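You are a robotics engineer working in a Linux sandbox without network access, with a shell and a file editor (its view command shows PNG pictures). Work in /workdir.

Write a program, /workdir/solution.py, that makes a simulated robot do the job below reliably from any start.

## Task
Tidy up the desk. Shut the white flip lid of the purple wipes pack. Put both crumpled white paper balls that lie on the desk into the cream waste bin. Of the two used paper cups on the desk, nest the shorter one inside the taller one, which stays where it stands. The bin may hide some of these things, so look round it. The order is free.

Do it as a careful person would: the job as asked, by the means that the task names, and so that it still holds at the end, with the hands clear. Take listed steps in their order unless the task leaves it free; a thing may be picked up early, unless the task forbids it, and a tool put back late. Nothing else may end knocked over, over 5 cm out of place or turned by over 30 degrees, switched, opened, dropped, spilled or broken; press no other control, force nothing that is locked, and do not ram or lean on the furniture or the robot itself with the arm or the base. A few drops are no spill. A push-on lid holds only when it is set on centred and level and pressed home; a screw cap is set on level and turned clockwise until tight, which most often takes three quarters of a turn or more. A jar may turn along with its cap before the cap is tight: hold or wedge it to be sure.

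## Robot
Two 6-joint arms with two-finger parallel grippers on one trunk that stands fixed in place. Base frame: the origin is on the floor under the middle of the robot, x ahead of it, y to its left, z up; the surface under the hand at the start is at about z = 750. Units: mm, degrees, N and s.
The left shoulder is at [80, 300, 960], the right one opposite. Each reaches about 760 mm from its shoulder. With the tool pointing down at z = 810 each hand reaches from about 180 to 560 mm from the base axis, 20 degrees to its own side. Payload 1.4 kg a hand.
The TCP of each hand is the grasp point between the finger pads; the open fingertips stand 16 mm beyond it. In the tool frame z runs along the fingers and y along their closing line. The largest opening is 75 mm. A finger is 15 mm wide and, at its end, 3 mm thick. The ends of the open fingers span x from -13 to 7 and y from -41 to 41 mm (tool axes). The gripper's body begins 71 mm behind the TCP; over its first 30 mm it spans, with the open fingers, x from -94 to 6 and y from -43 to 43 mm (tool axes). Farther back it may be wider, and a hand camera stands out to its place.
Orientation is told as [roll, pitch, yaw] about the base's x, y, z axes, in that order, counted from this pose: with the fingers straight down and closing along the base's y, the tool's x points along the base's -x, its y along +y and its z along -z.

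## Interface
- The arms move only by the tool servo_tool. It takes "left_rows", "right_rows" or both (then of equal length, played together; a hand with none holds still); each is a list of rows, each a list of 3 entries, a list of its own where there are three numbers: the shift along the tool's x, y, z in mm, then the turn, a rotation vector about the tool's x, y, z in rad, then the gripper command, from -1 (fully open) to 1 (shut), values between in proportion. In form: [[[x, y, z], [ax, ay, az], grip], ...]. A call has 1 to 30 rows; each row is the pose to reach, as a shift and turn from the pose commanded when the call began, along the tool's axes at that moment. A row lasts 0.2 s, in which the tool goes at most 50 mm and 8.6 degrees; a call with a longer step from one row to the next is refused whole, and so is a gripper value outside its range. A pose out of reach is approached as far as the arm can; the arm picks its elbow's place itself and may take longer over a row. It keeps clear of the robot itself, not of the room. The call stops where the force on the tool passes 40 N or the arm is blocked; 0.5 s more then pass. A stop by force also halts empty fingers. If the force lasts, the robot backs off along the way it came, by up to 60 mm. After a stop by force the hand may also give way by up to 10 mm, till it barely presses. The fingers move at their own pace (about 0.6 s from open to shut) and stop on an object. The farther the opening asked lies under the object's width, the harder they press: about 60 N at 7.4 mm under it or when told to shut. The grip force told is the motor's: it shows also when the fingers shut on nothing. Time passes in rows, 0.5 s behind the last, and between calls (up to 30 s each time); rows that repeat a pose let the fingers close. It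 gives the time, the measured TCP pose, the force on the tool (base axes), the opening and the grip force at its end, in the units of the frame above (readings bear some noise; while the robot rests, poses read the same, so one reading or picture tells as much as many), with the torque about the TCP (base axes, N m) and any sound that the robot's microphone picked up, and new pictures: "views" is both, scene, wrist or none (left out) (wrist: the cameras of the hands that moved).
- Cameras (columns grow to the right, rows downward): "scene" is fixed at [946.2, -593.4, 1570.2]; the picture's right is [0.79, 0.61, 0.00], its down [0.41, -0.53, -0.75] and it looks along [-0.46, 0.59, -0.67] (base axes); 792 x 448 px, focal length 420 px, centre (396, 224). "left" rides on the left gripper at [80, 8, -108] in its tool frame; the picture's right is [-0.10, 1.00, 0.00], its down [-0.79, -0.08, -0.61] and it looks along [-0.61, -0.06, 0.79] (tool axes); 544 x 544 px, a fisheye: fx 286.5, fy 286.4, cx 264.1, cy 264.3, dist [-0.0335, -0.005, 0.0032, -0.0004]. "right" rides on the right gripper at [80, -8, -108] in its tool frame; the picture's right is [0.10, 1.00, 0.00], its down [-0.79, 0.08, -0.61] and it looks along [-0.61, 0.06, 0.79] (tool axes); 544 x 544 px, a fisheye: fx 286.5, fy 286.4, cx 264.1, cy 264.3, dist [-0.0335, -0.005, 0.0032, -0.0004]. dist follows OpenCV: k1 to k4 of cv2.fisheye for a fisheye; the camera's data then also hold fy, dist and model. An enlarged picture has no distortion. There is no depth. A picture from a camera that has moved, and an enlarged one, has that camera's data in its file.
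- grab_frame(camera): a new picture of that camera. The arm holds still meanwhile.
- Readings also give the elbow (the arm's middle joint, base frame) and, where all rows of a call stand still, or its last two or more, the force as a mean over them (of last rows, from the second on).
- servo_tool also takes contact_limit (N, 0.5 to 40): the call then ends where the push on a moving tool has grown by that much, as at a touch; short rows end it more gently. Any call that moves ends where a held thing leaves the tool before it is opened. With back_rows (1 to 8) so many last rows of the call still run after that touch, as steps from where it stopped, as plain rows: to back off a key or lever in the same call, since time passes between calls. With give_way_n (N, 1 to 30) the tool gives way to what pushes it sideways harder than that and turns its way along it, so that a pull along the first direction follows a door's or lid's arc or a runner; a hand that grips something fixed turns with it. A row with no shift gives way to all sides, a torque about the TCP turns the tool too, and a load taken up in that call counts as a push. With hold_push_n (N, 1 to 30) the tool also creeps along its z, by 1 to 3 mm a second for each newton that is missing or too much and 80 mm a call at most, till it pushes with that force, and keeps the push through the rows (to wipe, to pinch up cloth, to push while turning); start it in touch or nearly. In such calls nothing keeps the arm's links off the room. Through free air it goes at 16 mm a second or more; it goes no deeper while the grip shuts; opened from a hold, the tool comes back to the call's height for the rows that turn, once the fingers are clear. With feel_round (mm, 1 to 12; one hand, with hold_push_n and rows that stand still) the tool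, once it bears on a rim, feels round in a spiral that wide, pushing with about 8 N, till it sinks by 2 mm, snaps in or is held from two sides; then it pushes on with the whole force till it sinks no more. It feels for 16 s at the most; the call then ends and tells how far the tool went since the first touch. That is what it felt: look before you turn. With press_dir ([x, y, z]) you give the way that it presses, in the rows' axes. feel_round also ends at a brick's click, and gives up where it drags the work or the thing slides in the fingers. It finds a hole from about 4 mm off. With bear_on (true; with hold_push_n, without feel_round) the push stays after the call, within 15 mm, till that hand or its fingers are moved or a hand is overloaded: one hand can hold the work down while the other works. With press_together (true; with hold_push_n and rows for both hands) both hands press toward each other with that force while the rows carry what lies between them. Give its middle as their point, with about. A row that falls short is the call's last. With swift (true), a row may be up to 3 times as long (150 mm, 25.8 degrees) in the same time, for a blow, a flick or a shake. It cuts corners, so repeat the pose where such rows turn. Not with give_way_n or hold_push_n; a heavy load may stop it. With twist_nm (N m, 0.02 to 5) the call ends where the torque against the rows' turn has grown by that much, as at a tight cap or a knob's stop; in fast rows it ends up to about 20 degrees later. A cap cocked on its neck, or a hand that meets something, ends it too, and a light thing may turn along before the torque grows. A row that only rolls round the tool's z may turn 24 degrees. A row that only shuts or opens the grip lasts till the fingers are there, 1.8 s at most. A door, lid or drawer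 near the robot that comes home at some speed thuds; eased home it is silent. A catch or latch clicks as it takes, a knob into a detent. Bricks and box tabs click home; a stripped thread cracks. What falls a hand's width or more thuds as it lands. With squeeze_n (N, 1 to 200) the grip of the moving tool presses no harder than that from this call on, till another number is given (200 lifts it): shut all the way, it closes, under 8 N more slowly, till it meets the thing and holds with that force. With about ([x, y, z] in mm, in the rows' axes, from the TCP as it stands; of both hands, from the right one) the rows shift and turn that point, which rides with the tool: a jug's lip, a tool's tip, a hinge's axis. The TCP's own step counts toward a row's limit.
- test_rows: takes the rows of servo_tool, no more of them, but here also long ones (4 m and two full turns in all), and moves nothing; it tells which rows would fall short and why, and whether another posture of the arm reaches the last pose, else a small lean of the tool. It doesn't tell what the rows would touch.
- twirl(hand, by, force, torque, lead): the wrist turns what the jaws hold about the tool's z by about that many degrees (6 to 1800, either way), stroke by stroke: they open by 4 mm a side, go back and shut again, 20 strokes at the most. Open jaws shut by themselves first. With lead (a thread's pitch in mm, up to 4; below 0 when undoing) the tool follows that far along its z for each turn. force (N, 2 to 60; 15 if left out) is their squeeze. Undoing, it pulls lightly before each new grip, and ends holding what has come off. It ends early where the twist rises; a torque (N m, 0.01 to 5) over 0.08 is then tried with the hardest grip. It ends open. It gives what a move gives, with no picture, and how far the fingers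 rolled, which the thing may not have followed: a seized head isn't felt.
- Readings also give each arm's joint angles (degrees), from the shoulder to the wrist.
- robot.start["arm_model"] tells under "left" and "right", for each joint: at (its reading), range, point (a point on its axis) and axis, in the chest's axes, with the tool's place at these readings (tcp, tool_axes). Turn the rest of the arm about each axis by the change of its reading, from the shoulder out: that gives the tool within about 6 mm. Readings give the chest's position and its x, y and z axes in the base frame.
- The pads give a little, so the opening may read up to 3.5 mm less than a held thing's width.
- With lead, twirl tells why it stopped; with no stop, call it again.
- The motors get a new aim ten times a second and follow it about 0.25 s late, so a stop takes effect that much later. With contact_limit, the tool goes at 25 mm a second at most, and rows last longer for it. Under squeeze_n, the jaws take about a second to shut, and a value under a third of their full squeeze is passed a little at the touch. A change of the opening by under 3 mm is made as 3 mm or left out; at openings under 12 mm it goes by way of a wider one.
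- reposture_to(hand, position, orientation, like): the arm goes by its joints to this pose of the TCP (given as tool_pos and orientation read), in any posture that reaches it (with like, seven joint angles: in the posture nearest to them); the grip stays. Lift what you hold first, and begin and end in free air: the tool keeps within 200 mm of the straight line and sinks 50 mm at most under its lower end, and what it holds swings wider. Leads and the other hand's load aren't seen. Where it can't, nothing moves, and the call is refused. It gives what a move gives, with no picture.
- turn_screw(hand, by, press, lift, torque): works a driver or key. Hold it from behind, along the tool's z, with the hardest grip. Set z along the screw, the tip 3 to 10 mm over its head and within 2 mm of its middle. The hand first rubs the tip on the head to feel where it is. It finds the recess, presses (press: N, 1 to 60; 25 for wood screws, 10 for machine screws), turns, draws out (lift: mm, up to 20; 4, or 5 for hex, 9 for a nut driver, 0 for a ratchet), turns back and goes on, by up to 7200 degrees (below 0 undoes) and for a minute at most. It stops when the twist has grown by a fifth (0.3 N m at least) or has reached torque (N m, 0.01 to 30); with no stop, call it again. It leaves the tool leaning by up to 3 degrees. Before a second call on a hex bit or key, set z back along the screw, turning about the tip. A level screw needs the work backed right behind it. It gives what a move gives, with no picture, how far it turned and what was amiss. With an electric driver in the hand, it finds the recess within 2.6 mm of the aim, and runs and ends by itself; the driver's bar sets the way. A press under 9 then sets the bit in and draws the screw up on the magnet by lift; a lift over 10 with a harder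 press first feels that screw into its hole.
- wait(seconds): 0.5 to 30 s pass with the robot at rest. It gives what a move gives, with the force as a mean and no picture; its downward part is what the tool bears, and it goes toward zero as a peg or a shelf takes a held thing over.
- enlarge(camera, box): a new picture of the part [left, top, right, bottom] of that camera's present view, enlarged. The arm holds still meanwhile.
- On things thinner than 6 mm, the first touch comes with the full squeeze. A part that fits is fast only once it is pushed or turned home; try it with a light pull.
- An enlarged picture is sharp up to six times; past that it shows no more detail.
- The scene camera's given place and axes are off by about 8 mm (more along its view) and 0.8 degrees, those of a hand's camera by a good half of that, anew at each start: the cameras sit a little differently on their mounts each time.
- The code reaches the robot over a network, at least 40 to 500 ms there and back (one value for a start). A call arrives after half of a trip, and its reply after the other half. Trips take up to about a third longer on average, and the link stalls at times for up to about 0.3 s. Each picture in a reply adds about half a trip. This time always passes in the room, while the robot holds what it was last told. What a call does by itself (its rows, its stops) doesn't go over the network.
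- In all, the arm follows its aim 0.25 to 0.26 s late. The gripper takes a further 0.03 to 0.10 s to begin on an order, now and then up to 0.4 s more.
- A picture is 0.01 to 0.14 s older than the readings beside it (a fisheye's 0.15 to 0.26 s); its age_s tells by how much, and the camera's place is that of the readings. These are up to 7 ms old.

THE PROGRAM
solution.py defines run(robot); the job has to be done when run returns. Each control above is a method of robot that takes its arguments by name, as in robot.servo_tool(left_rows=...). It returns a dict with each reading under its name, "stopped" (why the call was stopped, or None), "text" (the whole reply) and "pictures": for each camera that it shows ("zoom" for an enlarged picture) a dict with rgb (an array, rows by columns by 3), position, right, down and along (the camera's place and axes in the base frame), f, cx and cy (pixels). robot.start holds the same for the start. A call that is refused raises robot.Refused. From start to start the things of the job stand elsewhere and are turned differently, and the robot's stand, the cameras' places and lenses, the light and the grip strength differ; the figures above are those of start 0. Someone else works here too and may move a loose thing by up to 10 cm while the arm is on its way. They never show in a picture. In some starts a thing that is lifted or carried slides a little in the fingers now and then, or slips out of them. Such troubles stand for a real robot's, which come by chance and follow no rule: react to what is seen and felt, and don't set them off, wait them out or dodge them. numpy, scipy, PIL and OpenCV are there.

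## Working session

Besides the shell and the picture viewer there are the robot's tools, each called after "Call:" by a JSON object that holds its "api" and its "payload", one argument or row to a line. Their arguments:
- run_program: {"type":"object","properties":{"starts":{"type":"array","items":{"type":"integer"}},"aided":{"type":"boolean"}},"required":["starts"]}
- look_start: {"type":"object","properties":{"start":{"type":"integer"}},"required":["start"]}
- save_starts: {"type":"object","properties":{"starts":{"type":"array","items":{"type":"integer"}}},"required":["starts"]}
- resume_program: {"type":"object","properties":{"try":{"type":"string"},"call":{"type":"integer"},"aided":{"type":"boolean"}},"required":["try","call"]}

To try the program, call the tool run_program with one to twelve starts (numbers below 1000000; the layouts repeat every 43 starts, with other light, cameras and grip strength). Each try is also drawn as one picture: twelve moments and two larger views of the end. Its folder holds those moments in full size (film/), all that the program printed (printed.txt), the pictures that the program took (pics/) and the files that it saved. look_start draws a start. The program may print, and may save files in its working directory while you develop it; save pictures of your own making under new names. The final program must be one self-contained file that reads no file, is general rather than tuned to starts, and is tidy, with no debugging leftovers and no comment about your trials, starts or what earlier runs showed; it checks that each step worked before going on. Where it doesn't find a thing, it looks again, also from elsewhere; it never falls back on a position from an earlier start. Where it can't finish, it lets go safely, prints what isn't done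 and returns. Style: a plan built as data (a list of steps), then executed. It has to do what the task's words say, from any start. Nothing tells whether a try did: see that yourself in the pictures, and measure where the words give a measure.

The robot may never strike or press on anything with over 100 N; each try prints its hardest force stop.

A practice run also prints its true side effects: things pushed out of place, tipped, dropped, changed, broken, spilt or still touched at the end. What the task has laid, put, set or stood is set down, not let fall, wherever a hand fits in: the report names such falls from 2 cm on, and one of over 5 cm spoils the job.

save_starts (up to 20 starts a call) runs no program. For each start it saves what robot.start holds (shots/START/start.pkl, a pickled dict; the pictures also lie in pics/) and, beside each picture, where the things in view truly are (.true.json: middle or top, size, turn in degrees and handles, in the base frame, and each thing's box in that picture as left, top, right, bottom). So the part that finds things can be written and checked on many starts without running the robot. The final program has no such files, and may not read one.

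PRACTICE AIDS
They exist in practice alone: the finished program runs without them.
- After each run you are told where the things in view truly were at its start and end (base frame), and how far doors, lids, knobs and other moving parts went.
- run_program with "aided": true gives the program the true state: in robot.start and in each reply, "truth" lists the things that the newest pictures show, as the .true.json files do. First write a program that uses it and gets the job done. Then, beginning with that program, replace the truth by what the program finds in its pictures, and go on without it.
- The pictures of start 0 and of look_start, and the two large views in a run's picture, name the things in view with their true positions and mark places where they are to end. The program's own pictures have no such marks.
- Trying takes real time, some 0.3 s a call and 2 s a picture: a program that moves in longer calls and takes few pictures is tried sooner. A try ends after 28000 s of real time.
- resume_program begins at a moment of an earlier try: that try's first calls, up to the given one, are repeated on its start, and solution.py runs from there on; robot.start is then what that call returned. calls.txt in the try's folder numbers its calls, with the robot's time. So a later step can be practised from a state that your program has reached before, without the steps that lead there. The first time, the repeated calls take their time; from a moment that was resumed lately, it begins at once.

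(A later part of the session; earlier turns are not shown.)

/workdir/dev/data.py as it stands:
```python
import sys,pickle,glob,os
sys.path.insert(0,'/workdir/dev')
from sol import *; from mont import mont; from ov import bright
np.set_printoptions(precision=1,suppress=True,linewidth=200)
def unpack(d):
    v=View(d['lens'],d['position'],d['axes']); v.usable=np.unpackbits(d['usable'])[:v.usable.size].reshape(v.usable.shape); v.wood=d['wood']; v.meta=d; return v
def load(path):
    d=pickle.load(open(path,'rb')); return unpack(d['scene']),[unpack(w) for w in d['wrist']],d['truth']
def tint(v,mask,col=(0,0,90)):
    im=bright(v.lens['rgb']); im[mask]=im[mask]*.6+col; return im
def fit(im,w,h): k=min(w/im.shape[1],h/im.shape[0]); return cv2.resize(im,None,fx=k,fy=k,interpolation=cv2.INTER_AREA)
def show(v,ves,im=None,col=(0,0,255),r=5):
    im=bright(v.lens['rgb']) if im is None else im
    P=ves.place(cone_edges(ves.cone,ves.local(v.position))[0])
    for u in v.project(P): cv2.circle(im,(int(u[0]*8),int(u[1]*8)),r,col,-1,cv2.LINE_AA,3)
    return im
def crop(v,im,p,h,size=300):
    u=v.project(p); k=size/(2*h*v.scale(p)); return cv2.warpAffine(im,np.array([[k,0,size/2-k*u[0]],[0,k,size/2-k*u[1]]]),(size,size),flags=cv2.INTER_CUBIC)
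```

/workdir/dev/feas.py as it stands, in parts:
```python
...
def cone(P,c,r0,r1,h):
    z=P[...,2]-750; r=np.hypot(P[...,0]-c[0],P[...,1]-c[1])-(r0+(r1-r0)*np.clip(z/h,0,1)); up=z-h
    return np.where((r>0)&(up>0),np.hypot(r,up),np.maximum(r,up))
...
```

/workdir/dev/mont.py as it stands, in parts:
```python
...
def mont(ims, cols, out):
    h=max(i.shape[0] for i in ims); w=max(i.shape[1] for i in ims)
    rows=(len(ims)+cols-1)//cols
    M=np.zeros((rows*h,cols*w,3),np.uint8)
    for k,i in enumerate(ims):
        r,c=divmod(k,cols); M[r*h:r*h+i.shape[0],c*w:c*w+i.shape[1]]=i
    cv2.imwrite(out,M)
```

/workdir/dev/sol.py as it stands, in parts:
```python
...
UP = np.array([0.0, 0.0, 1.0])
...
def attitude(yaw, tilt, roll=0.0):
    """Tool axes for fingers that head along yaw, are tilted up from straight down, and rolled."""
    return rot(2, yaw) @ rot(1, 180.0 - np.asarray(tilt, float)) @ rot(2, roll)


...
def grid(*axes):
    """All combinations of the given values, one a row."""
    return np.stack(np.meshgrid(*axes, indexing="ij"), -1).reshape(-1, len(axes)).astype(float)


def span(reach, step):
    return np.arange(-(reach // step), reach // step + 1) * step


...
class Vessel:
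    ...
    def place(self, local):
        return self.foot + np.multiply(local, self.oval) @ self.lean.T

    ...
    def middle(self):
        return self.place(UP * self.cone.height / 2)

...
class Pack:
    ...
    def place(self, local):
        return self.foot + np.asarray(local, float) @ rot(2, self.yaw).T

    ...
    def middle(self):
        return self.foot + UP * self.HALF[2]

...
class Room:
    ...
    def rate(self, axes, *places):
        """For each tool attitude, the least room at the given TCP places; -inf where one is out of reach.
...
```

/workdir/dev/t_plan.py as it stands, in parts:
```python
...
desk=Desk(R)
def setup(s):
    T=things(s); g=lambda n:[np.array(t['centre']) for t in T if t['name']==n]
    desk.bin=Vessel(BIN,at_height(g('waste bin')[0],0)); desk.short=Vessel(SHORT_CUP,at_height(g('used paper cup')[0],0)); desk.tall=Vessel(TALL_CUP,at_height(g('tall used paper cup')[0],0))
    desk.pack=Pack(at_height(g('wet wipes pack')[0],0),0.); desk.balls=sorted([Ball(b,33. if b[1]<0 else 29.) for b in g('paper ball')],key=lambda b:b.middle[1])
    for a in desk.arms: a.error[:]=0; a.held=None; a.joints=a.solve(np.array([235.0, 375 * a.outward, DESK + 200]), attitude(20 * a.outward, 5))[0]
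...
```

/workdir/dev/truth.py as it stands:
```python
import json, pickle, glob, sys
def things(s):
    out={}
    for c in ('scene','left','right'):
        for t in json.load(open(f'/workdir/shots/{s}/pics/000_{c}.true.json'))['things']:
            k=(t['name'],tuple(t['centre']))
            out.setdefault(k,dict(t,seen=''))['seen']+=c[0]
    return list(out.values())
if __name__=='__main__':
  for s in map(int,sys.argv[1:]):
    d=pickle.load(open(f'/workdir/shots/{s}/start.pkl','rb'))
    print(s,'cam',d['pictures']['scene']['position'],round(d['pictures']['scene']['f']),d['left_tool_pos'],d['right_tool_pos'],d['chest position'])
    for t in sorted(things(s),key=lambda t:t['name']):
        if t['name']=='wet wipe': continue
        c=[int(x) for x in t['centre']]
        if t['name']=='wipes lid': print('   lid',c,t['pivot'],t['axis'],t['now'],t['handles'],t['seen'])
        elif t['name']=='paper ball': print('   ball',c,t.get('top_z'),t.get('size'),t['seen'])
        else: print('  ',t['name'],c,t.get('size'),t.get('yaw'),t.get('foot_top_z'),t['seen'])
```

```bash
cd /workdir/dev; cat > t19.py <<'E'
from t_plan import *
ims=[]
for s in map(int,sys.argv[1:]):
    setup(s); im=np.full((500,530,3),255,np.uint8); P=lambda p:(int(230-p[1]*.5),int(480-p[0]*.5))
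    for v,c in ((desk.bin,(0,150,150)),(desk.short,(0,150,0)),(desk.tall,(200,0,0))):
        cv2.circle(im,P(v.foot),int((v.cone.rim+v.cone.bead)*.5),c,2); cv2.circle(im,P(v.foot),int(v.cone.foot*.5),c,1)
    for b in desk.balls: cv2.circle(im,P(b.middle),int(b.radius*.5),(0,0,255),2)
    cv2.polylines(im,[np.array([P(p) for p in desk.pack.place([[100,50,0],[100,-50,0],[-100,-50,0],[-100,50,0]])])],1,(200,0,200),2)
    for a in desk.arms: cv2.circle(im,P(a.base),8,(0,0,0),-1)
    cv2.circle(im,P(desk.balls[0].middle+[133,-87,0]),17,(90,90,90),2)
    cv2.putText(im,str(s),(5,25),0,.9,(0,0,0),2); ims.append(im)
    print(s,'bin',desk.bin.foot[:2],'short',desk.short.foot[:2],'tall',desk.tall.foot[:2],'far',desk.balls[0].middle[:2])
mont(ims,3,'a.png')
E
python3 t19.py 1 9 17 30 8 19
```

```text
1 bin [ 539. -101.] short [ 455. -365.] tall [ 627. -309.] far [ 722. -348.]
9 bin [503. -56.] short [ 535. -347.] tall [ 687. -276.] far [ 772. -298.]
17 bin [504. -69.] short [ 510. -353.] tall [ 706. -218.] far [ 772. -298.]
30 bin [503. -82.] short [ 547. -411.] tall [ 710. -216.] far [ 772. -298.]
8 bin [ 486. -162.] short [ 445. -394.] tall [ 712. -169.] far [ 722. -348.]
19 bin [524. -20.] short [ 598. -282.] tall [750. -50.] far [ 772. -248.]
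```

View /workdir/dev/a.png

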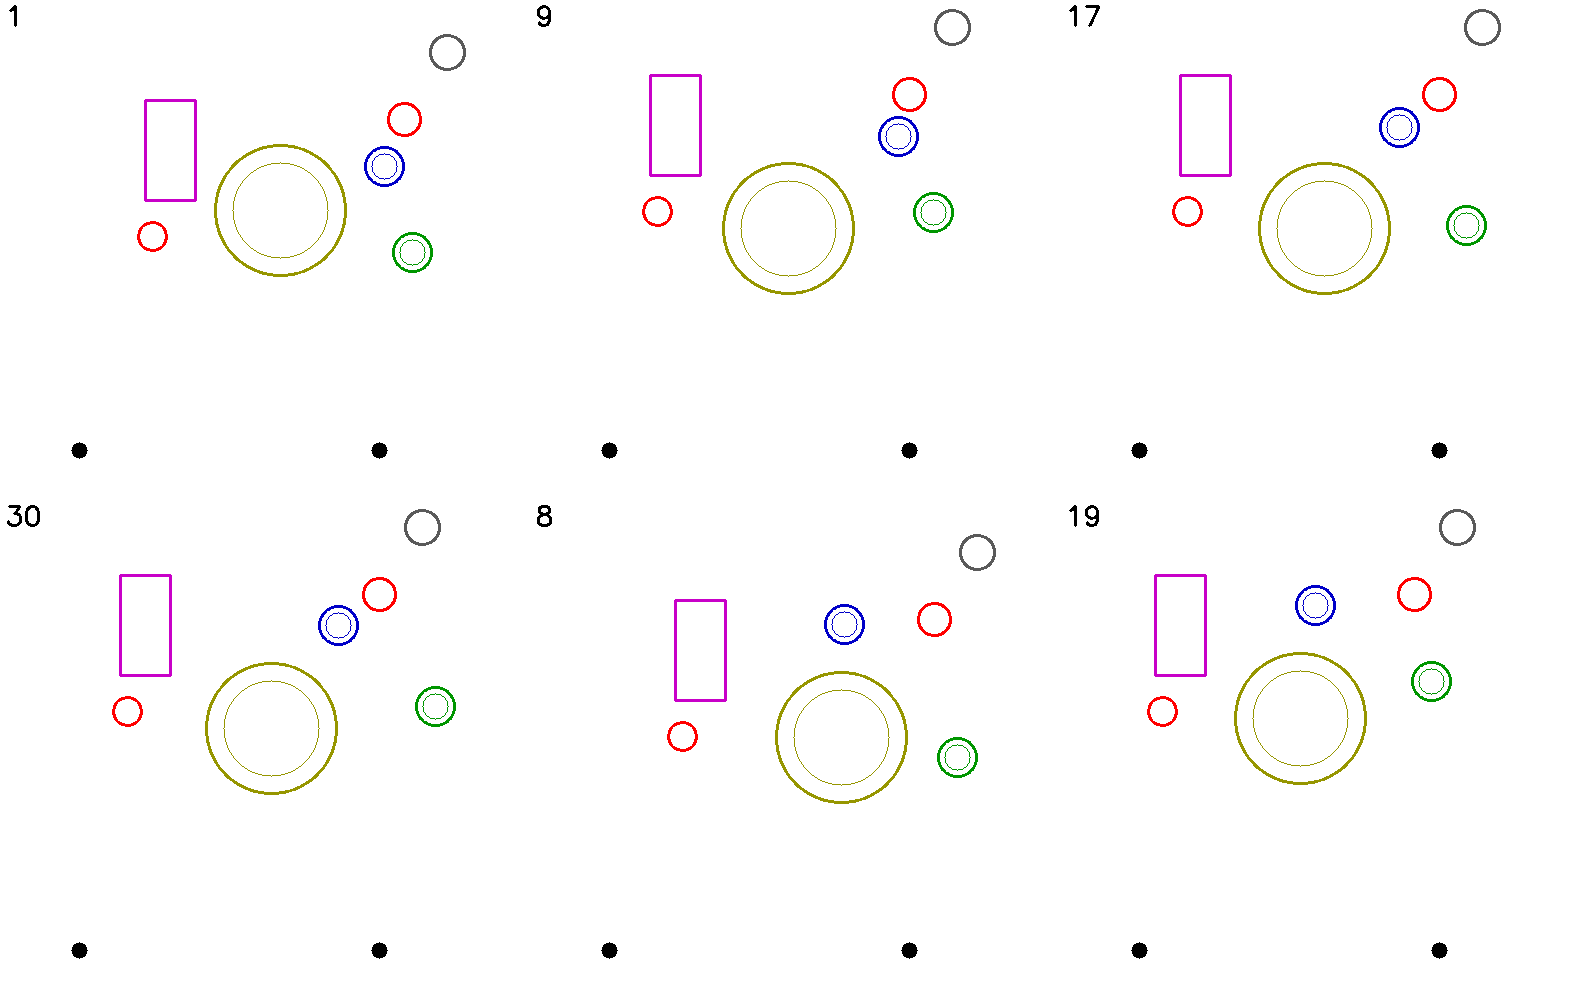

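```bash
cd /workdir/dev; cat > t20.py <<'E'
from t_plan import *
L,Rr=desk.arms
yaw,tilt,roll=grid(np.arange(-30,70,4),np.arange(25,82,3),span(110,10)).T; axes=attitude(yaw,tilt,roll)
def best(room,place):
    r=room.rate(axes,place); b=r.argmax(); return '%5.1f(y%d t%d r%d)'%(r[b],yaw[b],tilt[b],roll[b])
for s in map(int,sys.argv[1:]):
    setup(s); desk.short=None; ball=desk.balls[0]; print('layout',s)
    for op in (75,60):
        room=desk.room(Rr,ball,opening=op)
        for up in (5,13):
            print(' open',op,'up',up,*[best(room,ball.middle+up*UP+d*axes[...,2]) for d in (0,-10,-20)])
    room=desk.room(Rr,ball,opening=0)
    for off in ([0,0,20],[-10,-12,16],[0,-20,12],[-25,0,8],[-20,-20,5],[10,-25,8],[0,15,18]):
        print(' tip',off,best(room,ball.middle+off-axes@[1.5,0,15]),end='')
    print()
E
time python3 t20.py 1 9 17 30
```

```text
layout 1
 open 75 up 5  -1.4(y14 t46 r30)   1.9(y14 t37 r110)  14.3(y22 t40 r110)
 open 75 up 13   3.4(y22 t52 r40)  12.2(y22 t43 r110)  18.5(y26 t46 r110)
 open 60 up 5   2.0(y26 t52 r30)   7.4(y18 t40 r110)  16.9(y22 t40 r110)
 open 60 up 13   8.1(y26 t55 r50)  15.3(y38 t67 r50)  19.6(y34 t61 r70)
 tip [0, 0, 20]  36.5(y38 t73 r60) tip [-10, -12, 16]  44.3(y38 t76 r70) tip [0, -20, 12]  39.1(y34 t73 r70) tip [-25, 0, 8]  37.3(y42 t70 r90) tip [-20, -20, 5]  48.6(y34 t64 r70) tip [10, -25, 8]  35.1(y26 t64 r50) tip [0, 15, 18]  23.3(y38 t73 r60)
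layout 9
 open 75 up 5 -10.6(y14 t61 r30)  -9.3(y14 t58 r40)  -4.9(y18 t55 r80)
 open 75 up 13  -9.3(y10 t70 r50)  -4.2(y22 t61 r90)   3.3(y22 t61 r90)
 open 60 up 5 -10.0(y10 t70 r50)  -5.9(y18 t58 r80)   2.7(y22 t61 r90)
 open 60 up 13  -1.3(y22 t73 r90)   5.0(y26 t70 r80)  11.9(y26 t70 r90)
 tip [0, 0, 20]  15.1(y26 t79 r80) tip [-10, -12, 16]  24.8(y30 t79 r70) tip [0, -20, 12]  22.8(y26 t79 r70) tip [-25, 0, 8]  14.0(y34 t70 r100) tip [-20, -20, 5]  29.5(y30 t73 r80) tip [10, -25, 8]  13.7(y22 t73 r60) tip [0, 15, 18]   8.7(y30 t76 r90)
layout 17
 open 75 up 5  -1.8(y6 t58 r30)   7.9(y18 t61 r30)  13.6(y22 t61 r30)
 open 75 up 13   5.2(y10 t61 r40)  13.7(y22 t64 r40)  22.3(y42 t64 r-40)
 open 60 up 5   4.3(y6 t58 r30)  10.1(y14 t58 r30)  17.8(y22 t61 r30)
 open 60 up 13  13.6(y14 t64 r40)  19.7(y18 t64 r40)  25.0(y18 t64 r50)
 tip [0, 0, 20]  50.2(y22 t76 r70) tip [-10, -12, 16]  59.7(y18 t67 r60) tip [0, -20, 12]  53.0(y14 t67 r60) tip [-25, 0, 8]  52.9(y26 t67 r90) tip [-20, -20, 5]  49.9(y18 t64 r90) tip [10, -25, 8]  42.8(y14 t70 r70) tip [0, 15, 18]  42.9(y22 t76 r70)
layout 30
 open 75 up 5  -1.7(y6 t58 r30)   7.9(y18 t61 r30)  15.4(y22 t61 r30)
 open 75 up 13   5.2(y10 t61 r40)  13.8(y18 t61 r40)  22.4(y42 t64 r-40)
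 open 60 up 5   4.7(y6 t58 r30)  10.1(y14 t58 r30)  17.8(y18 t61 r30)
 open 60 up 13  13.6(y14 t64 r40)  20.9(y18 t64 r40)  27.0(y42 t61 r-50)
 tip [0, 0, 20]  50.5(y18 t70 r60) tip [-10, -12, 16]  62.9(y18 t70 r70) tip [0, -20, 12]  53.0(y14 t67 r60) tip [-25, 0, 8]  53.1(y26 t67 r90) tip [-20, -20, 5]  50.5(y18 t58 r90) tip [10, -25, 8]  45.0(y10 t67 r60) tip [0, 15, 18]  44.4(y22 t76 r80)
real	0m9.339s
user	0m9.377s
sys	0m0.156s
```

```bash
cd /workdir; ls; ls dev src 2>/dev/null; ls dev/src 2>/dev/null; cat dev/build.sh; wc -l src/*.py dev/src/*.py 2>/dev/null
```

```text
__pycache__
dev
pics
runs
shots
solution.py
src
start0
dev:
a.png
b.png
ba.py
base.py
build.sh
cam.py
chroma.py
data.py
ed.py
feas.py
feas2.py
fing.py
fitmodel.py
kin.py
m0.png
m10.png
mont.py
ov.py
reg.py
reg0.py
sol.py
t1.py
t10.py
t11.py
t12.py
t13.py
t14.py
t15.py
t16.py
t17.py
t18.py
t19.py
t2.py
t20.py
t3.py
t4.py
t5.py
t6.py
t7.py
t8.py
t9.py
t_dims.py
t_find.py
t_plan.py
table.py
tail_armpic.py
tail_ident.py
tail_nest.py
tail_survey.py
truth.py
views.py

src:
10_head.py
12_debug.py
15_things.py
20_view.py
30_find.py
40_arm.py
50_plan.py
60_job.py
65_balls.py
70_cups.py
75_lid.py
90_main.py
#!/bin/bash
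# build.sh [tail files]: solution.py = src/* + tails ; dev/sol.py = src/* only
cd /workdir; cat src/*.py > dev/sol.py; cat src/*.py "$@" > solution.py; python3 -m py_compile solution.py
  104 src/10_head.py
    9 src/12_debug.py
  109 src/15_things.py
  272 src/20_view.py
  287 src/30_find.py
  270 src/40_arm.py
   98 src/50_plan.py
  151 src/60_job.py
  141 src/65_balls.py
  138 src/70_cups.py
   67 src/75_lid.py
   36 src/90_main.py
 1682 total
```

```bash
cd /workdir; cat src/10_head.py src/12_debug.py src/15_things.py src/20_view.py
```

```text
"""Tidy the desk: shut the wipes lid, bin both paper balls, nest the paper cups.

All places are kept in the desk frame, which is the base frame as the scene camera sees it.
Each arm learns where its hand truly is in that frame by matching the grain of the desk between
its own camera and the scene camera.  Units: mm, degrees, N.
"""
from collections import namedtuple
from contextlib import contextmanager
from copy import copy
from dataclasses import dataclass, field
from functools import cached_property, partial

import cv2
import numpy as np
from scipy.ndimage import map_coordinates
from scipy.optimize import least_squares
from scipy.sparse.csgraph import dijkstra
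from scipy.spatial.transform import Rotation

DESK = 750.0
UP = np.array([0.0, 0.0, 1.0])
WORK_AREA = np.array([[290.0, -590.0], [910.0, 450.0]])

# Cups and bin are open cones: radii of the foot, of the wall's top and of the rim's crest.  So are the nested cups.
Cone = namedtuple("Cone", "foot wall rim bead height")
SHORT_CUP = Cone(foot=26.5, wall=37.2, rim=37.2, bead=1.6, height=98.0)
TALL_CUP = SHORT_CUP._replace(height=115.0)
STACKS = [TALL_CUP._replace(wall=37.2 + 0.093 * rise, height=115.0 + rise) for rise in (21, 25, 29, 33, 37, 43)]
BIN = Cone(foot=96.0, wall=124.0, rim=125.5, bead=5.0, height=255.0)
BALL_HEIGHT = 0.66  # of a ball's middle over the desk, in radii


class Failed(Exception):
    """A step did not work out; it may be tried again."""


# ---------------------------------------------------------------- geometry

def rot(axis, angle):
    """Rotation matrices about a coordinate axis (0, 1, 2), for one angle or an array of them."""
    angle = np.radians(np.asarray(angle, float))
    i, j = (axis + 1) % 3, (axis + 2) % 3
    matrix = np.zeros(angle.shape + (3, 3))
    matrix[..., axis, axis] = 1
    matrix[..., i, i] = matrix[..., j, j] = np.cos(angle)
    matrix[..., j, i] = np.sin(angle)
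    matrix[..., i, j] = -np.sin(angle)
    return matrix


def turn(vector):
    return Rotation.from_rotvec(vector, degrees=True).as_matrix()


def turn_of(matrix):
    return Rotation.from_matrix(matrix).as_rotvec(degrees=True)


def attitude(yaw, tilt, roll=0.0):
    """Tool axes for fingers that head along yaw, are tilted up from straight down, and rolled."""
    return rot(2, yaw) @ rot(1, 180.0 - np.asarray(tilt, float)) @ rot(2, roll)


def heading(yaw):
    return rot(2, yaw)[..., 0]


def bearing(vector):
    return np.degrees(np.arctan2(vector[..., 1], vector[..., 0]))


def apply(matrix, vector):
    return (matrix @ np.asarray(vector, float)[..., None])[..., 0]


def norm(vector):
    return np.linalg.norm(vector, axis=-1)


def unit(vector):
    return vector / (norm(vector)[..., None] + 1e-12)


def grid(*axes):
    """All combinations of the given values, one a row."""
    return np.stack(np.meshgrid(*axes, indexing="ij"), -1).reshape(-1, len(axes)).astype(float)


def span(reach, step):
    return np.arange(-(reach // step), reach // step + 1) * step


def at_height(place, height):
    return np.array([place[0], place[1], DESK + height])


def blur(image, sigma):
    return cv2.GaussianBlur(image, (0, 0), sigma)


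def disc(radius):
    size = 2 * max(int(round(radius)), 1) + 1
    return cv2.getStructuringElement(cv2.MORPH_ELLIPSE, (size, size))

import os, pickle, time  #D
np.set_printoptions(precision=1, suppress=True, linewidth=220)  #D
DEBUG = {"out": None, "views": []}  #D
def note(*words):  #D
    if DEBUG["out"]: print(*[round(float(w), 2) if isinstance(w, (float, np.floating)) else w for w in words], file=DEBUG["out"], flush=True)  #D
def keep(tag, v, *things):  #D
    if DEBUG["out"] and v is not None:  #D
        lens = dict(v.lens, rgb=np.clip(v.lens["rgb"], 0, 255).astype(np.uint8)); n = len(DEBUG["views"]); DEBUG["views"].append(tag); note("[view %d %s]" % (n, tag))  #D
        pickle.dump(dict(tag=tag, lens=lens, position=v.position, axes=v.axes, usable=np.packbits(v.usable), wood=v.wood, things=[(type(t).__name__, {k: tuple(x) if k == "cone" else x for k, x in vars(t).items()}) for t in things if t]), open("view%02d.pkl" % n, "wb"))  #D
# ---------------------------------------------------------------- the things on the desk
# Each has a middle, outline points that enclose it, and a gap from any point to its surface.

@dataclass(eq=False)
class Vessel:
    cone: Cone
    foot: np.ndarray
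    lean: np.ndarray = field(default_factory=lambda: np.eye(3))
    oval: tuple = (1.0, 1.0, 1.0)

    def place(self, local):
        return self.foot + np.multiply(local, self.oval) @ self.lean.T

    def local(self, points):
        return (points - self.foot) @ self.lean / self.oval

    @property
    def middle(self):
        return self.place(UP * self.cone.height / 2)

    def outline(self, grow=0.0):
        ring, cone = heading(np.arange(0, 360, 12)), self.cone
        foot, rim = ring * (cone.foot + grow), ring * (cone.rim + cone.bead + grow)
        return self.place(np.r_[foot - UP * grow, rim + UP * (cone.height + grow)])

    def moved(self, shift, axes):
        return Vessel(self.cone, shift + axes @ self.foot, axes @ self.lean, self.oval)

    def spheres(self):
        """Spheres that cover a cup."""
        ring = heading(np.arange(0, 360, 45))
        return np.c_[self.place(np.r_[ring * 18 + UP * 9, ring * 26 + UP * 88, [UP * 48]]), [12] * 8 + [14] * 8 + [33]]

    def gap(self, points):
        local = self.local(points)
        offset = np.stack([norm(local[..., :2]) - self.cone.foot, local[..., 2]], -1)
        wall = np.array([self.cone.rim - self.cone.foot, self.cone.height])
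        return norm(offset - np.clip(offset @ wall / (wall @ wall), 0, 1)[..., None] * wall) - self.cone.bead


@dataclass(eq=False)
class Ball:
    middle: np.ndarray
    radius: float

    def outline(self, grow=0.0):
        return self.middle + (self.radius + grow) * unit(grid(*[[-1, -0.4, 0.4, 1]] * 3))

    def moved(self, shift, axes):
        return Ball(shift + axes @ self.middle, self.radius)

    def spheres(self):
        return np.r_[self.middle, self.radius][None]

    def gap(self, points):
        return norm(points - self.middle) - self.radius


@dataclass(eq=False)
class Pack:
    """The wipes pack.  Its own x runs along it and its y toward the side of the lid's hinge."""
    foot: np.ndarray
    yaw: float
    lid_open: bool = True

    HALF = np.array([100.0, 50.0, 34.0])
    HINGE, LID_HALF, LID_CORNER, LID_SWING = np.array([0.0, 29.0, 65.0]), np.array([39.0, 28.0, 0.0]), 13.0, 100.0

    def place(self, local):
        return self.foot + np.asarray(local, float) @ rot(2, self.yaw).T

    @property
    def middle(self):
        return self.foot + UP * self.HALF[2]

    def skin(self):
        """Points on the rounded body."""
        ring = heading(np.arange(0, 360, 5.0)) * [1, 1.7, 0]
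        ring /= (ring ** 6).sum(1, keepdims=True) ** (1 / 6)
        levels = [(90, 44, 3), (99, 50, 28), (92, 48, 45), (82, 42, 59), (50, 22, 61)]
        return self.place(np.concatenate([ring * [length, width, 0] + UP * height for length, width, height in levels]))

    def lid(self, grow=0.0):
        """Points round the open lid's edge, in order."""
        ring = heading(np.arange(0, 360, 7.5)) * (self.LID_HALF + [4, 4, 0])
        core = ring.clip(*np.outer([-1, 1], self.LID_HALF - [self.LID_CORNER, self.LID_CORNER, 0]))
        edge = core + (self.LID_CORNER + grow) * unit(ring - core) - self.LID_HALF * [0, 1, 0]
        return self.place(self.HINGE + edge @ rot(0, -self.LID_SWING).T)

    def outline(self, grow=0.0):
        points = np.r_[self.skin(), self.lid(7)] if self.lid_open else self.skin()
        return points + grow * unit(points - self.middle)

    def gap(self, points):
        local = (points - self.foot) @ rot(2, self.yaw)
        boxes = [(UP * self.HALF[2], self.HALF), ([0, 35, 96], [42, 10, 34])][:1 + self.lid_open]
        beyond = np.array([np.abs(local - middle) - half for middle, half in boxes])
        return (norm(np.maximum(beyond, 0)) + np.minimum(beyond.max(-1), 0)).min(0)


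@dataclass(eq=False)
class Level:
    """Everything up to a height over the desk: it stands in for the things that are not yet found."""
    height: float

    def gap(self, points):
        return points[..., 2] - DESK - self.height



# ---------------------------------------------------------------- pictures

class View:
    """A picture, the pose of its camera in the desk frame, and which of its pixels are of use."""

    def __init__(self, picture, position=None, axes=None):
        self.lens = picture
        self.rgb = picture["rgb"].astype(np.float32)
        self.fisheye = picture.get("model") == "fisheye"
        self.centre = np.array([picture["cx"], picture["cy"]], float)
        self.focal = float(picture["f"])
        if position is None:
            position = picture["position"]
            axes = Rotation.from_matrix(np.c_[picture["right"], picture["down"], picture["along"]]).as_matrix()
        self.position, self.axes = np.array(position, float), axes
        self.usable = np.zeros(self.rgb.shape[:2], np.uint8)
        self.usable[2:-2, 2:-2] = 1
        if self.fisheye:
            rows, columns = np.indices(self.usable.shape)
            self.usable[np.hypot(columns - self.centre[0], rows - self.centre[1]) > 1.07 * self.focal] = 0
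        self.wood = np.zeros(3, np.float32)

    def _distortion(self, angle):
        return 1 + sum(k * angle ** (2 * n + 2) for n, k in enumerate(self.lens["dist"]))

    def pixels(self, local):
        """Pixels of points that are given in the camera's axes."""
        if not self.fisheye:
            return self.centre + self.focal * local[..., :2] / np.maximum(local[..., 2:], 1e-3)
        off_axis = norm(local[..., :2]) + 1e-9
        angle = np.minimum(np.arctan2(off_axis, local[..., 2]), 1.5)
        return self.centre + self.focal * local[..., :2] * (angle * self._distortion(angle) / off_axis)[..., None]

    def project(self, points):
        return self.pixels((points - self.position) @ self.axes)

    def rays(self, pixels):
        flat = (np.asarray(pixels, float) - self.centre) / self.focal
        radius = norm(flat)[..., None] + 1e-9
        angle = np.arctan(radius)
        if self.fisheye:
            for _ in range(6):
                angle = radius / self._distortion(angle)
        return np.concatenate([flat / radius * np.sin(angle), np.cos(angle)], -1) @ self.axes.T

    def on_plane(self, pixels, height):
        rays = self.rays(pixels)
        return self.position + rays * (DESK + height - self.position[2]) / np.minimum(rays[..., 2:], -1e-3)

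    def scale(self, point):
        """Pixels a millimetre at that point."""
        offset = point - self.position
        return self.focal / (norm(offset) if self.fisheye else np.maximum(offset @ self.axes[:, 2], 1.0))

    def shows(self, pixels):
        return sample(self.usable, pixels, order=0) > 0

    def from_above(self, image, corner, shape, height, step):
        """An image of this view laid on a level plane: rows run along x, columns along y."""
        points = grid(corner[0] + step * np.arange(shape[0]), corner[1] + step * np.arange(shape[1]), [DESK + height])
        pixels = self.project(points).reshape(*shape, 2).clip(-9, 9999).astype(np.float32)
        return cv2.remap(image.astype(np.float32), pixels[..., 0], pixels[..., 1], cv2.INTER_LINEAR)

    def outline_mask(self, points):
        """The pixels within the convex outline of those points."""
        mask = np.zeros_like(self.usable)
        hull = cv2.convexHull(self.project(points).clip(-3000, 3000).round().astype(np.int32))
        return cv2.fillConvexPoly(mask, hull, 1)

    def without(self, things, grow=3.0):
        """The same view, in which the pixels of those things are of no use."""
        view = copy(self)
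        view.usable = self.usable.copy()
        for thing in things:
            view.usable[self.outline_mask(thing.outline(grow)) > 0] = 0
        return view

    @cached_property
    def _colour(self):
        red, green, blue = np.moveaxis(np.log(blur(self.rgb, 1.1) + 2), -1, 0)
        return np.dstack([red - blue, green - (red + blue) / 2, (red + green + blue) / 3])

    @cached_property
    def light(self):
        return np.log(blur(self.rgb.mean(2), 0.6) + 4)

    @cached_property
    def slopes(self):
        return np.gradient(blur(self.light, 1.0))[::-1]

    @cached_property
    def colour(self):
        """Warmth, greenness and brightness, as logarithms and counted from the desk's own."""
        return self._colour - self.wood

    def wood_colour(self):
        """The colour of the desk as this camera shows it: on the work area, the warm one that is least green."""
        rows, columns = np.nonzero(self.usable[::3, ::3])
        places = self.on_plane(3 * np.c_[columns, rows], 0)[:, :2]
        on_desk = ((places > WORK_AREA[0]) & (places < WORK_AREA[1])).all(1)
        colours = self._colour[3 * rows[on_desk], 3 * columns[on_desk]]
        colours = colours[colours[:, 2] > np.median(colours[:, 2]) - 0.5]
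        colours = colours[colours[:, 0] > np.percentile(colours[:, 0], 80) - 0.1]
        colours = colours[colours[:, 1] < np.percentile(colours[:, 1], 15) + 0.03]
        return np.median(colours, 0)

    @cached_property
    def bare(self):
        """The pixels that show the bare desk."""
        warmth, green, bright = np.moveaxis(blur(self.colour, 1.0), -1, 0)
        return (warmth > -0.14) & (np.abs(green) < 0.036) & (bright > -1.0)

    @cached_property
    def white(self):
        warmth, green, bright = np.moveaxis(self.colour, -1, 0)
        return (warmth < -0.14) & (warmth > -0.62) & (green < 0.03) & (bright > -0.7)

    @cached_property
    def creased(self):
        """How much the light changes in the direction in which it changes least."""
        down, right = np.gradient(blur(self.light, 0.7))
        a, b, c = (blur(product, 3.0) for product in (down * down, down * right, right * right))
        return np.sqrt(np.maximum((a + c) / 2 - np.hypot((a - c) / 2, b), 0))

    @cached_property
    def purple(self):
        return self.white & (self.colour[..., 1] < -0.065) & (self.colour[..., 0] < -0.27)


def sample(image, pixels, order=1):
    return map_coordinates(image, [pixels[..., 1], pixels[..., 0]], order=order, mode="nearest")


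class SceneCamera:
    """The fixed camera.  Its views are put together from enlarged pictures."""

    def __init__(self, robot):
        self.robot = robot
        self.whole = View(robot.start["pictures"]["scene"])
        self.wood = self.whole.wood_colour()

    def view(self, points, detail):
        """A view of the space within those points, with about detail pixels a millimetre; None if out of sight."""
        whole = self.whole
        zoom = float(np.clip(detail / whole.scale(points.mean(0)), 1.5, 6))
        wanted = whole.outline_mask(points)
        left, top, width, height = cv2.boundingRect(wanted)
        if min(width, height) < 8:
            return None
        full = np.array(wanted.shape[::-1])
        low, extent, tile = np.array([left, top]), np.array([width, height]), (full / zoom).astype(int)
        size, centre = (extent * zoom).astype(int), (whole.centre - low) * zoom
        rgb, covered = np.zeros((size[1], size[0], 3), np.float32), np.zeros(size[::-1], np.uint8)
        counts = np.ceil(extent / (tile - 4)).astype(int)
        starts = [low[k] + (extent[k] - counts[k] * (tile[k] - 4) - 4) // 2 + (tile[k] - 4) * np.arange(counts[k]) for k in (0, 1)]
        for x, y in grid(*starts).clip(0, full - tile).astype(int).tolist():
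            box = [x, y, x + int(tile[0]), y + int(tile[1])]
            if wanted[y:box[3], x:box[2]].mean() > 0.02:
                picture = self.robot.enlarge(camera="scene", box=box)["pictures"]["zoom"]
                ratio = whole.focal * zoom / picture["f"]
                warp = np.c_[ratio * np.eye(2), centre - ratio * np.array([picture["cx"], picture["cy"]])]
                inside = cv2.warpAffine(np.full(picture["rgb"].shape[:2], 255, np.uint8), warp, size.tolist()) == 255
                small = cv2.resize(picture["rgb"], tile.tolist(), interpolation=cv2.INTER_AREA)
                exposure = np.median((small.mean(2) + 1) / (whole.rgb[y:box[3], x:box[2]].mean(2) + 1))
                rgb[inside] = cv2.warpAffine(picture["rgb"], warp, size.tolist())[inside] / exposure
                covered[inside] = 1
        view = View({"rgb": rgb, "f": whole.focal * zoom, "cx": centre[0], "cy": centre[1]}, whole.position, whole.axes)
        view.usable &= cv2.erode(covered, disc(3))
        view.wood = self.wood
        return view


class DeskMap:
    """The grain of the desk from above, a millimetre a cell, gathered from the scene camera."""

    CORNER, SHAPE = np.array([100, -850]), (1050, 1550)
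    WINDOW, PATCH, SEARCH, WARP = 440, 40, 48, 24

    def __init__(self):
        self.grain = np.zeros(self.SHAPE, np.float32)
        self.detail = np.zeros(self.SHAPE, np.float32)

    @staticmethod
    def grain_of(view, corner, shape):
        known = view.from_above(view.bare & view.usable, corner, shape, 0, 1) > 0.99
        if view.fisheye:
            points = grid(corner[0] + np.arange(shape[0]), corner[1] + np.arange(shape[1]), [DESK])
            smear = norm(points - view.position) ** 2 / (view.position[2] - DESK) / view.focal
            known &= smear.reshape(shape) < 2.5
        known = cv2.morphologyEx(known.astype(np.uint8), cv2.MORPH_CLOSE, disc(1))
        known = cv2.erode(known, disc(3)).astype(np.float32)

        def smooth(image, sigma):
            return blur(image * known, sigma) / (blur(known, sigma) + 1e-4)

        light = view.from_above(view.light, corner, shape, 0, 1)
        grain = smooth(light, 1.0) - smooth(light, 5.0)
        return known * grain / (np.sqrt(smooth(grain * grain, 12.0)) + 0.004), known > 0

    def add(self, view):
        rows, columns = view.usable.shape
        corners = view.on_plane(grid([0, columns], [0, rows]), 0)[:, :2] - self.CORNER
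        low = np.clip(corners.min(0), 0, np.subtract(self.SHAPE, 20)).astype(int)
        high = np.clip(corners.max(0), low + 20, self.SHAPE).astype(int)
        part = np.s_[low[0]:high[0], low[1]:high[1]]
        grain, known = self.grain_of(view, self.CORNER + low, tuple(high - low))
        better = known & (self.detail[part] < view.focal)
        self.grain[part][better] = grain[better]
        self.detail[part][better] = view.focal

    def register(self, view, doubt):
        """The shift and turn that put a hand camera right, with their covariance, or None.

        doubt is the covariance of the view's present pose."""
        size, patch, search, warp = self.WINDOW, self.PATCH, self.SEARCH, self.WARP
        look = view.axes[:, 2] - 0.5 * view.axes[:, 1]
        middle = view.position[:2] + look[:2] / max(-look[2], 0.6) * (view.position[2] - DESK)
        low = np.clip(middle - size / 2 - self.CORNER, search, np.subtract(self.SHAPE, size + search)).astype(int)
        part = np.s_[low[0] - search:low[0] + size + search, low[1] - search:low[1] + size + search]
        mapped, corner = self.grain[part], self.CORNER + low
        grain, known = self.grain_of(view, corner, (size, size))
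        cells = [(i, j) for i in range(0, size, patch) for j in range(0, size, patch)
                 if known[i:i + patch, j:j + patch].mean() > 0.25]
        if len(cells) < 5:
            return None

        def landing(change, points):
            rays, origin = (points - view.position) @ turn(change[3:]).T, view.position + change[:3]
            return origin[:2] + rays[:, :2] * (DESK - origin[2]) / rays[:, 2:]

        wide = patch + 2 * search
        matches = [np.pad(cv2.matchTemplate(mapped[i:i + wide, j:j + wide], grain[i:i + patch, j:j + patch],
                                            cv2.TM_CCORR), warp) for i, j in cells]
        centres = np.c_[corner + np.array(cells) + patch / 2, np.full(len(cells), DESK)]
        guesses = []
        count = 200 if doubt[4, 4] < 1 else 1500
        for change in np.random.default_rng(0).multivariate_normal(np.zeros(6), 1.5 * doubt, count):
            moves = landing(change, centres) - centres[:, :2]
            usual = np.median(moves, 0)
            shifts = np.clip(moves - usual, -warp, warp).round().astype(int) + warp
            total = sum(m[i:i + 2 * search + 1, j:j + 2 * search + 1] for m, (i, j) in zip(matches, shifts))
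            change[:2] += np.subtract(np.unravel_index(total.argmax(), total.shape), search) - usual
            guesses.append((total.max(), change))

        cell = np.argwhere(known[::2, ::3]) * [2, 3]
        points, values = np.c_[corner + cell, np.full(len(cell), DESK)], grain[cell[:, 0], cell[:, 1]]
        layers = np.dstack([mapped, *np.gradient(mapped), self.detail[part] > 0]).astype(np.float32)
        prior = np.linalg.inv(9 * doubt)

        def refine(change):
            for _ in range(25):
                landed = landing(change, points)
                where = (landed - corner + search).astype(np.float32)[None]
                found = cv2.remap(layers, where[..., 1], where[..., 0], cv2.INTER_LINEAR)[0]
                shared = found[:, 3] > 0.99
                if shared.sum() < 800:
                    return 0.0, change, None
                slopes = np.stack([((landing(change + nudge, points) - landed) * found[:, 1:3]).sum(1) / 1e-3
                                   for nudge in 1e-3 * np.eye(6)], 1)[shared]
                seen, expected = values[shared], found[shared, 0]
                gain = seen @ expected / (expected @ expected)
                misfit = seen - gain * expected
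                weight = gain / (8 * misfit.var())
                information = gain * weight * slopes.T @ slopes + prior
                change = change + 1.4 * np.linalg.solve(information, weight * slopes.T @ misfit - prior @ change)
            return np.corrcoef(seen, expected)[0, 1], change, np.linalg.inv(information)

        guesses.sort(key=lambda guess: -guess[0])
        likeness, change, covariance = max((refine(guess) for _, guess in guesses[:3]), key=lambda fit: fit[0])
        return (change, covariance) if likeness > 0.55 else None
```

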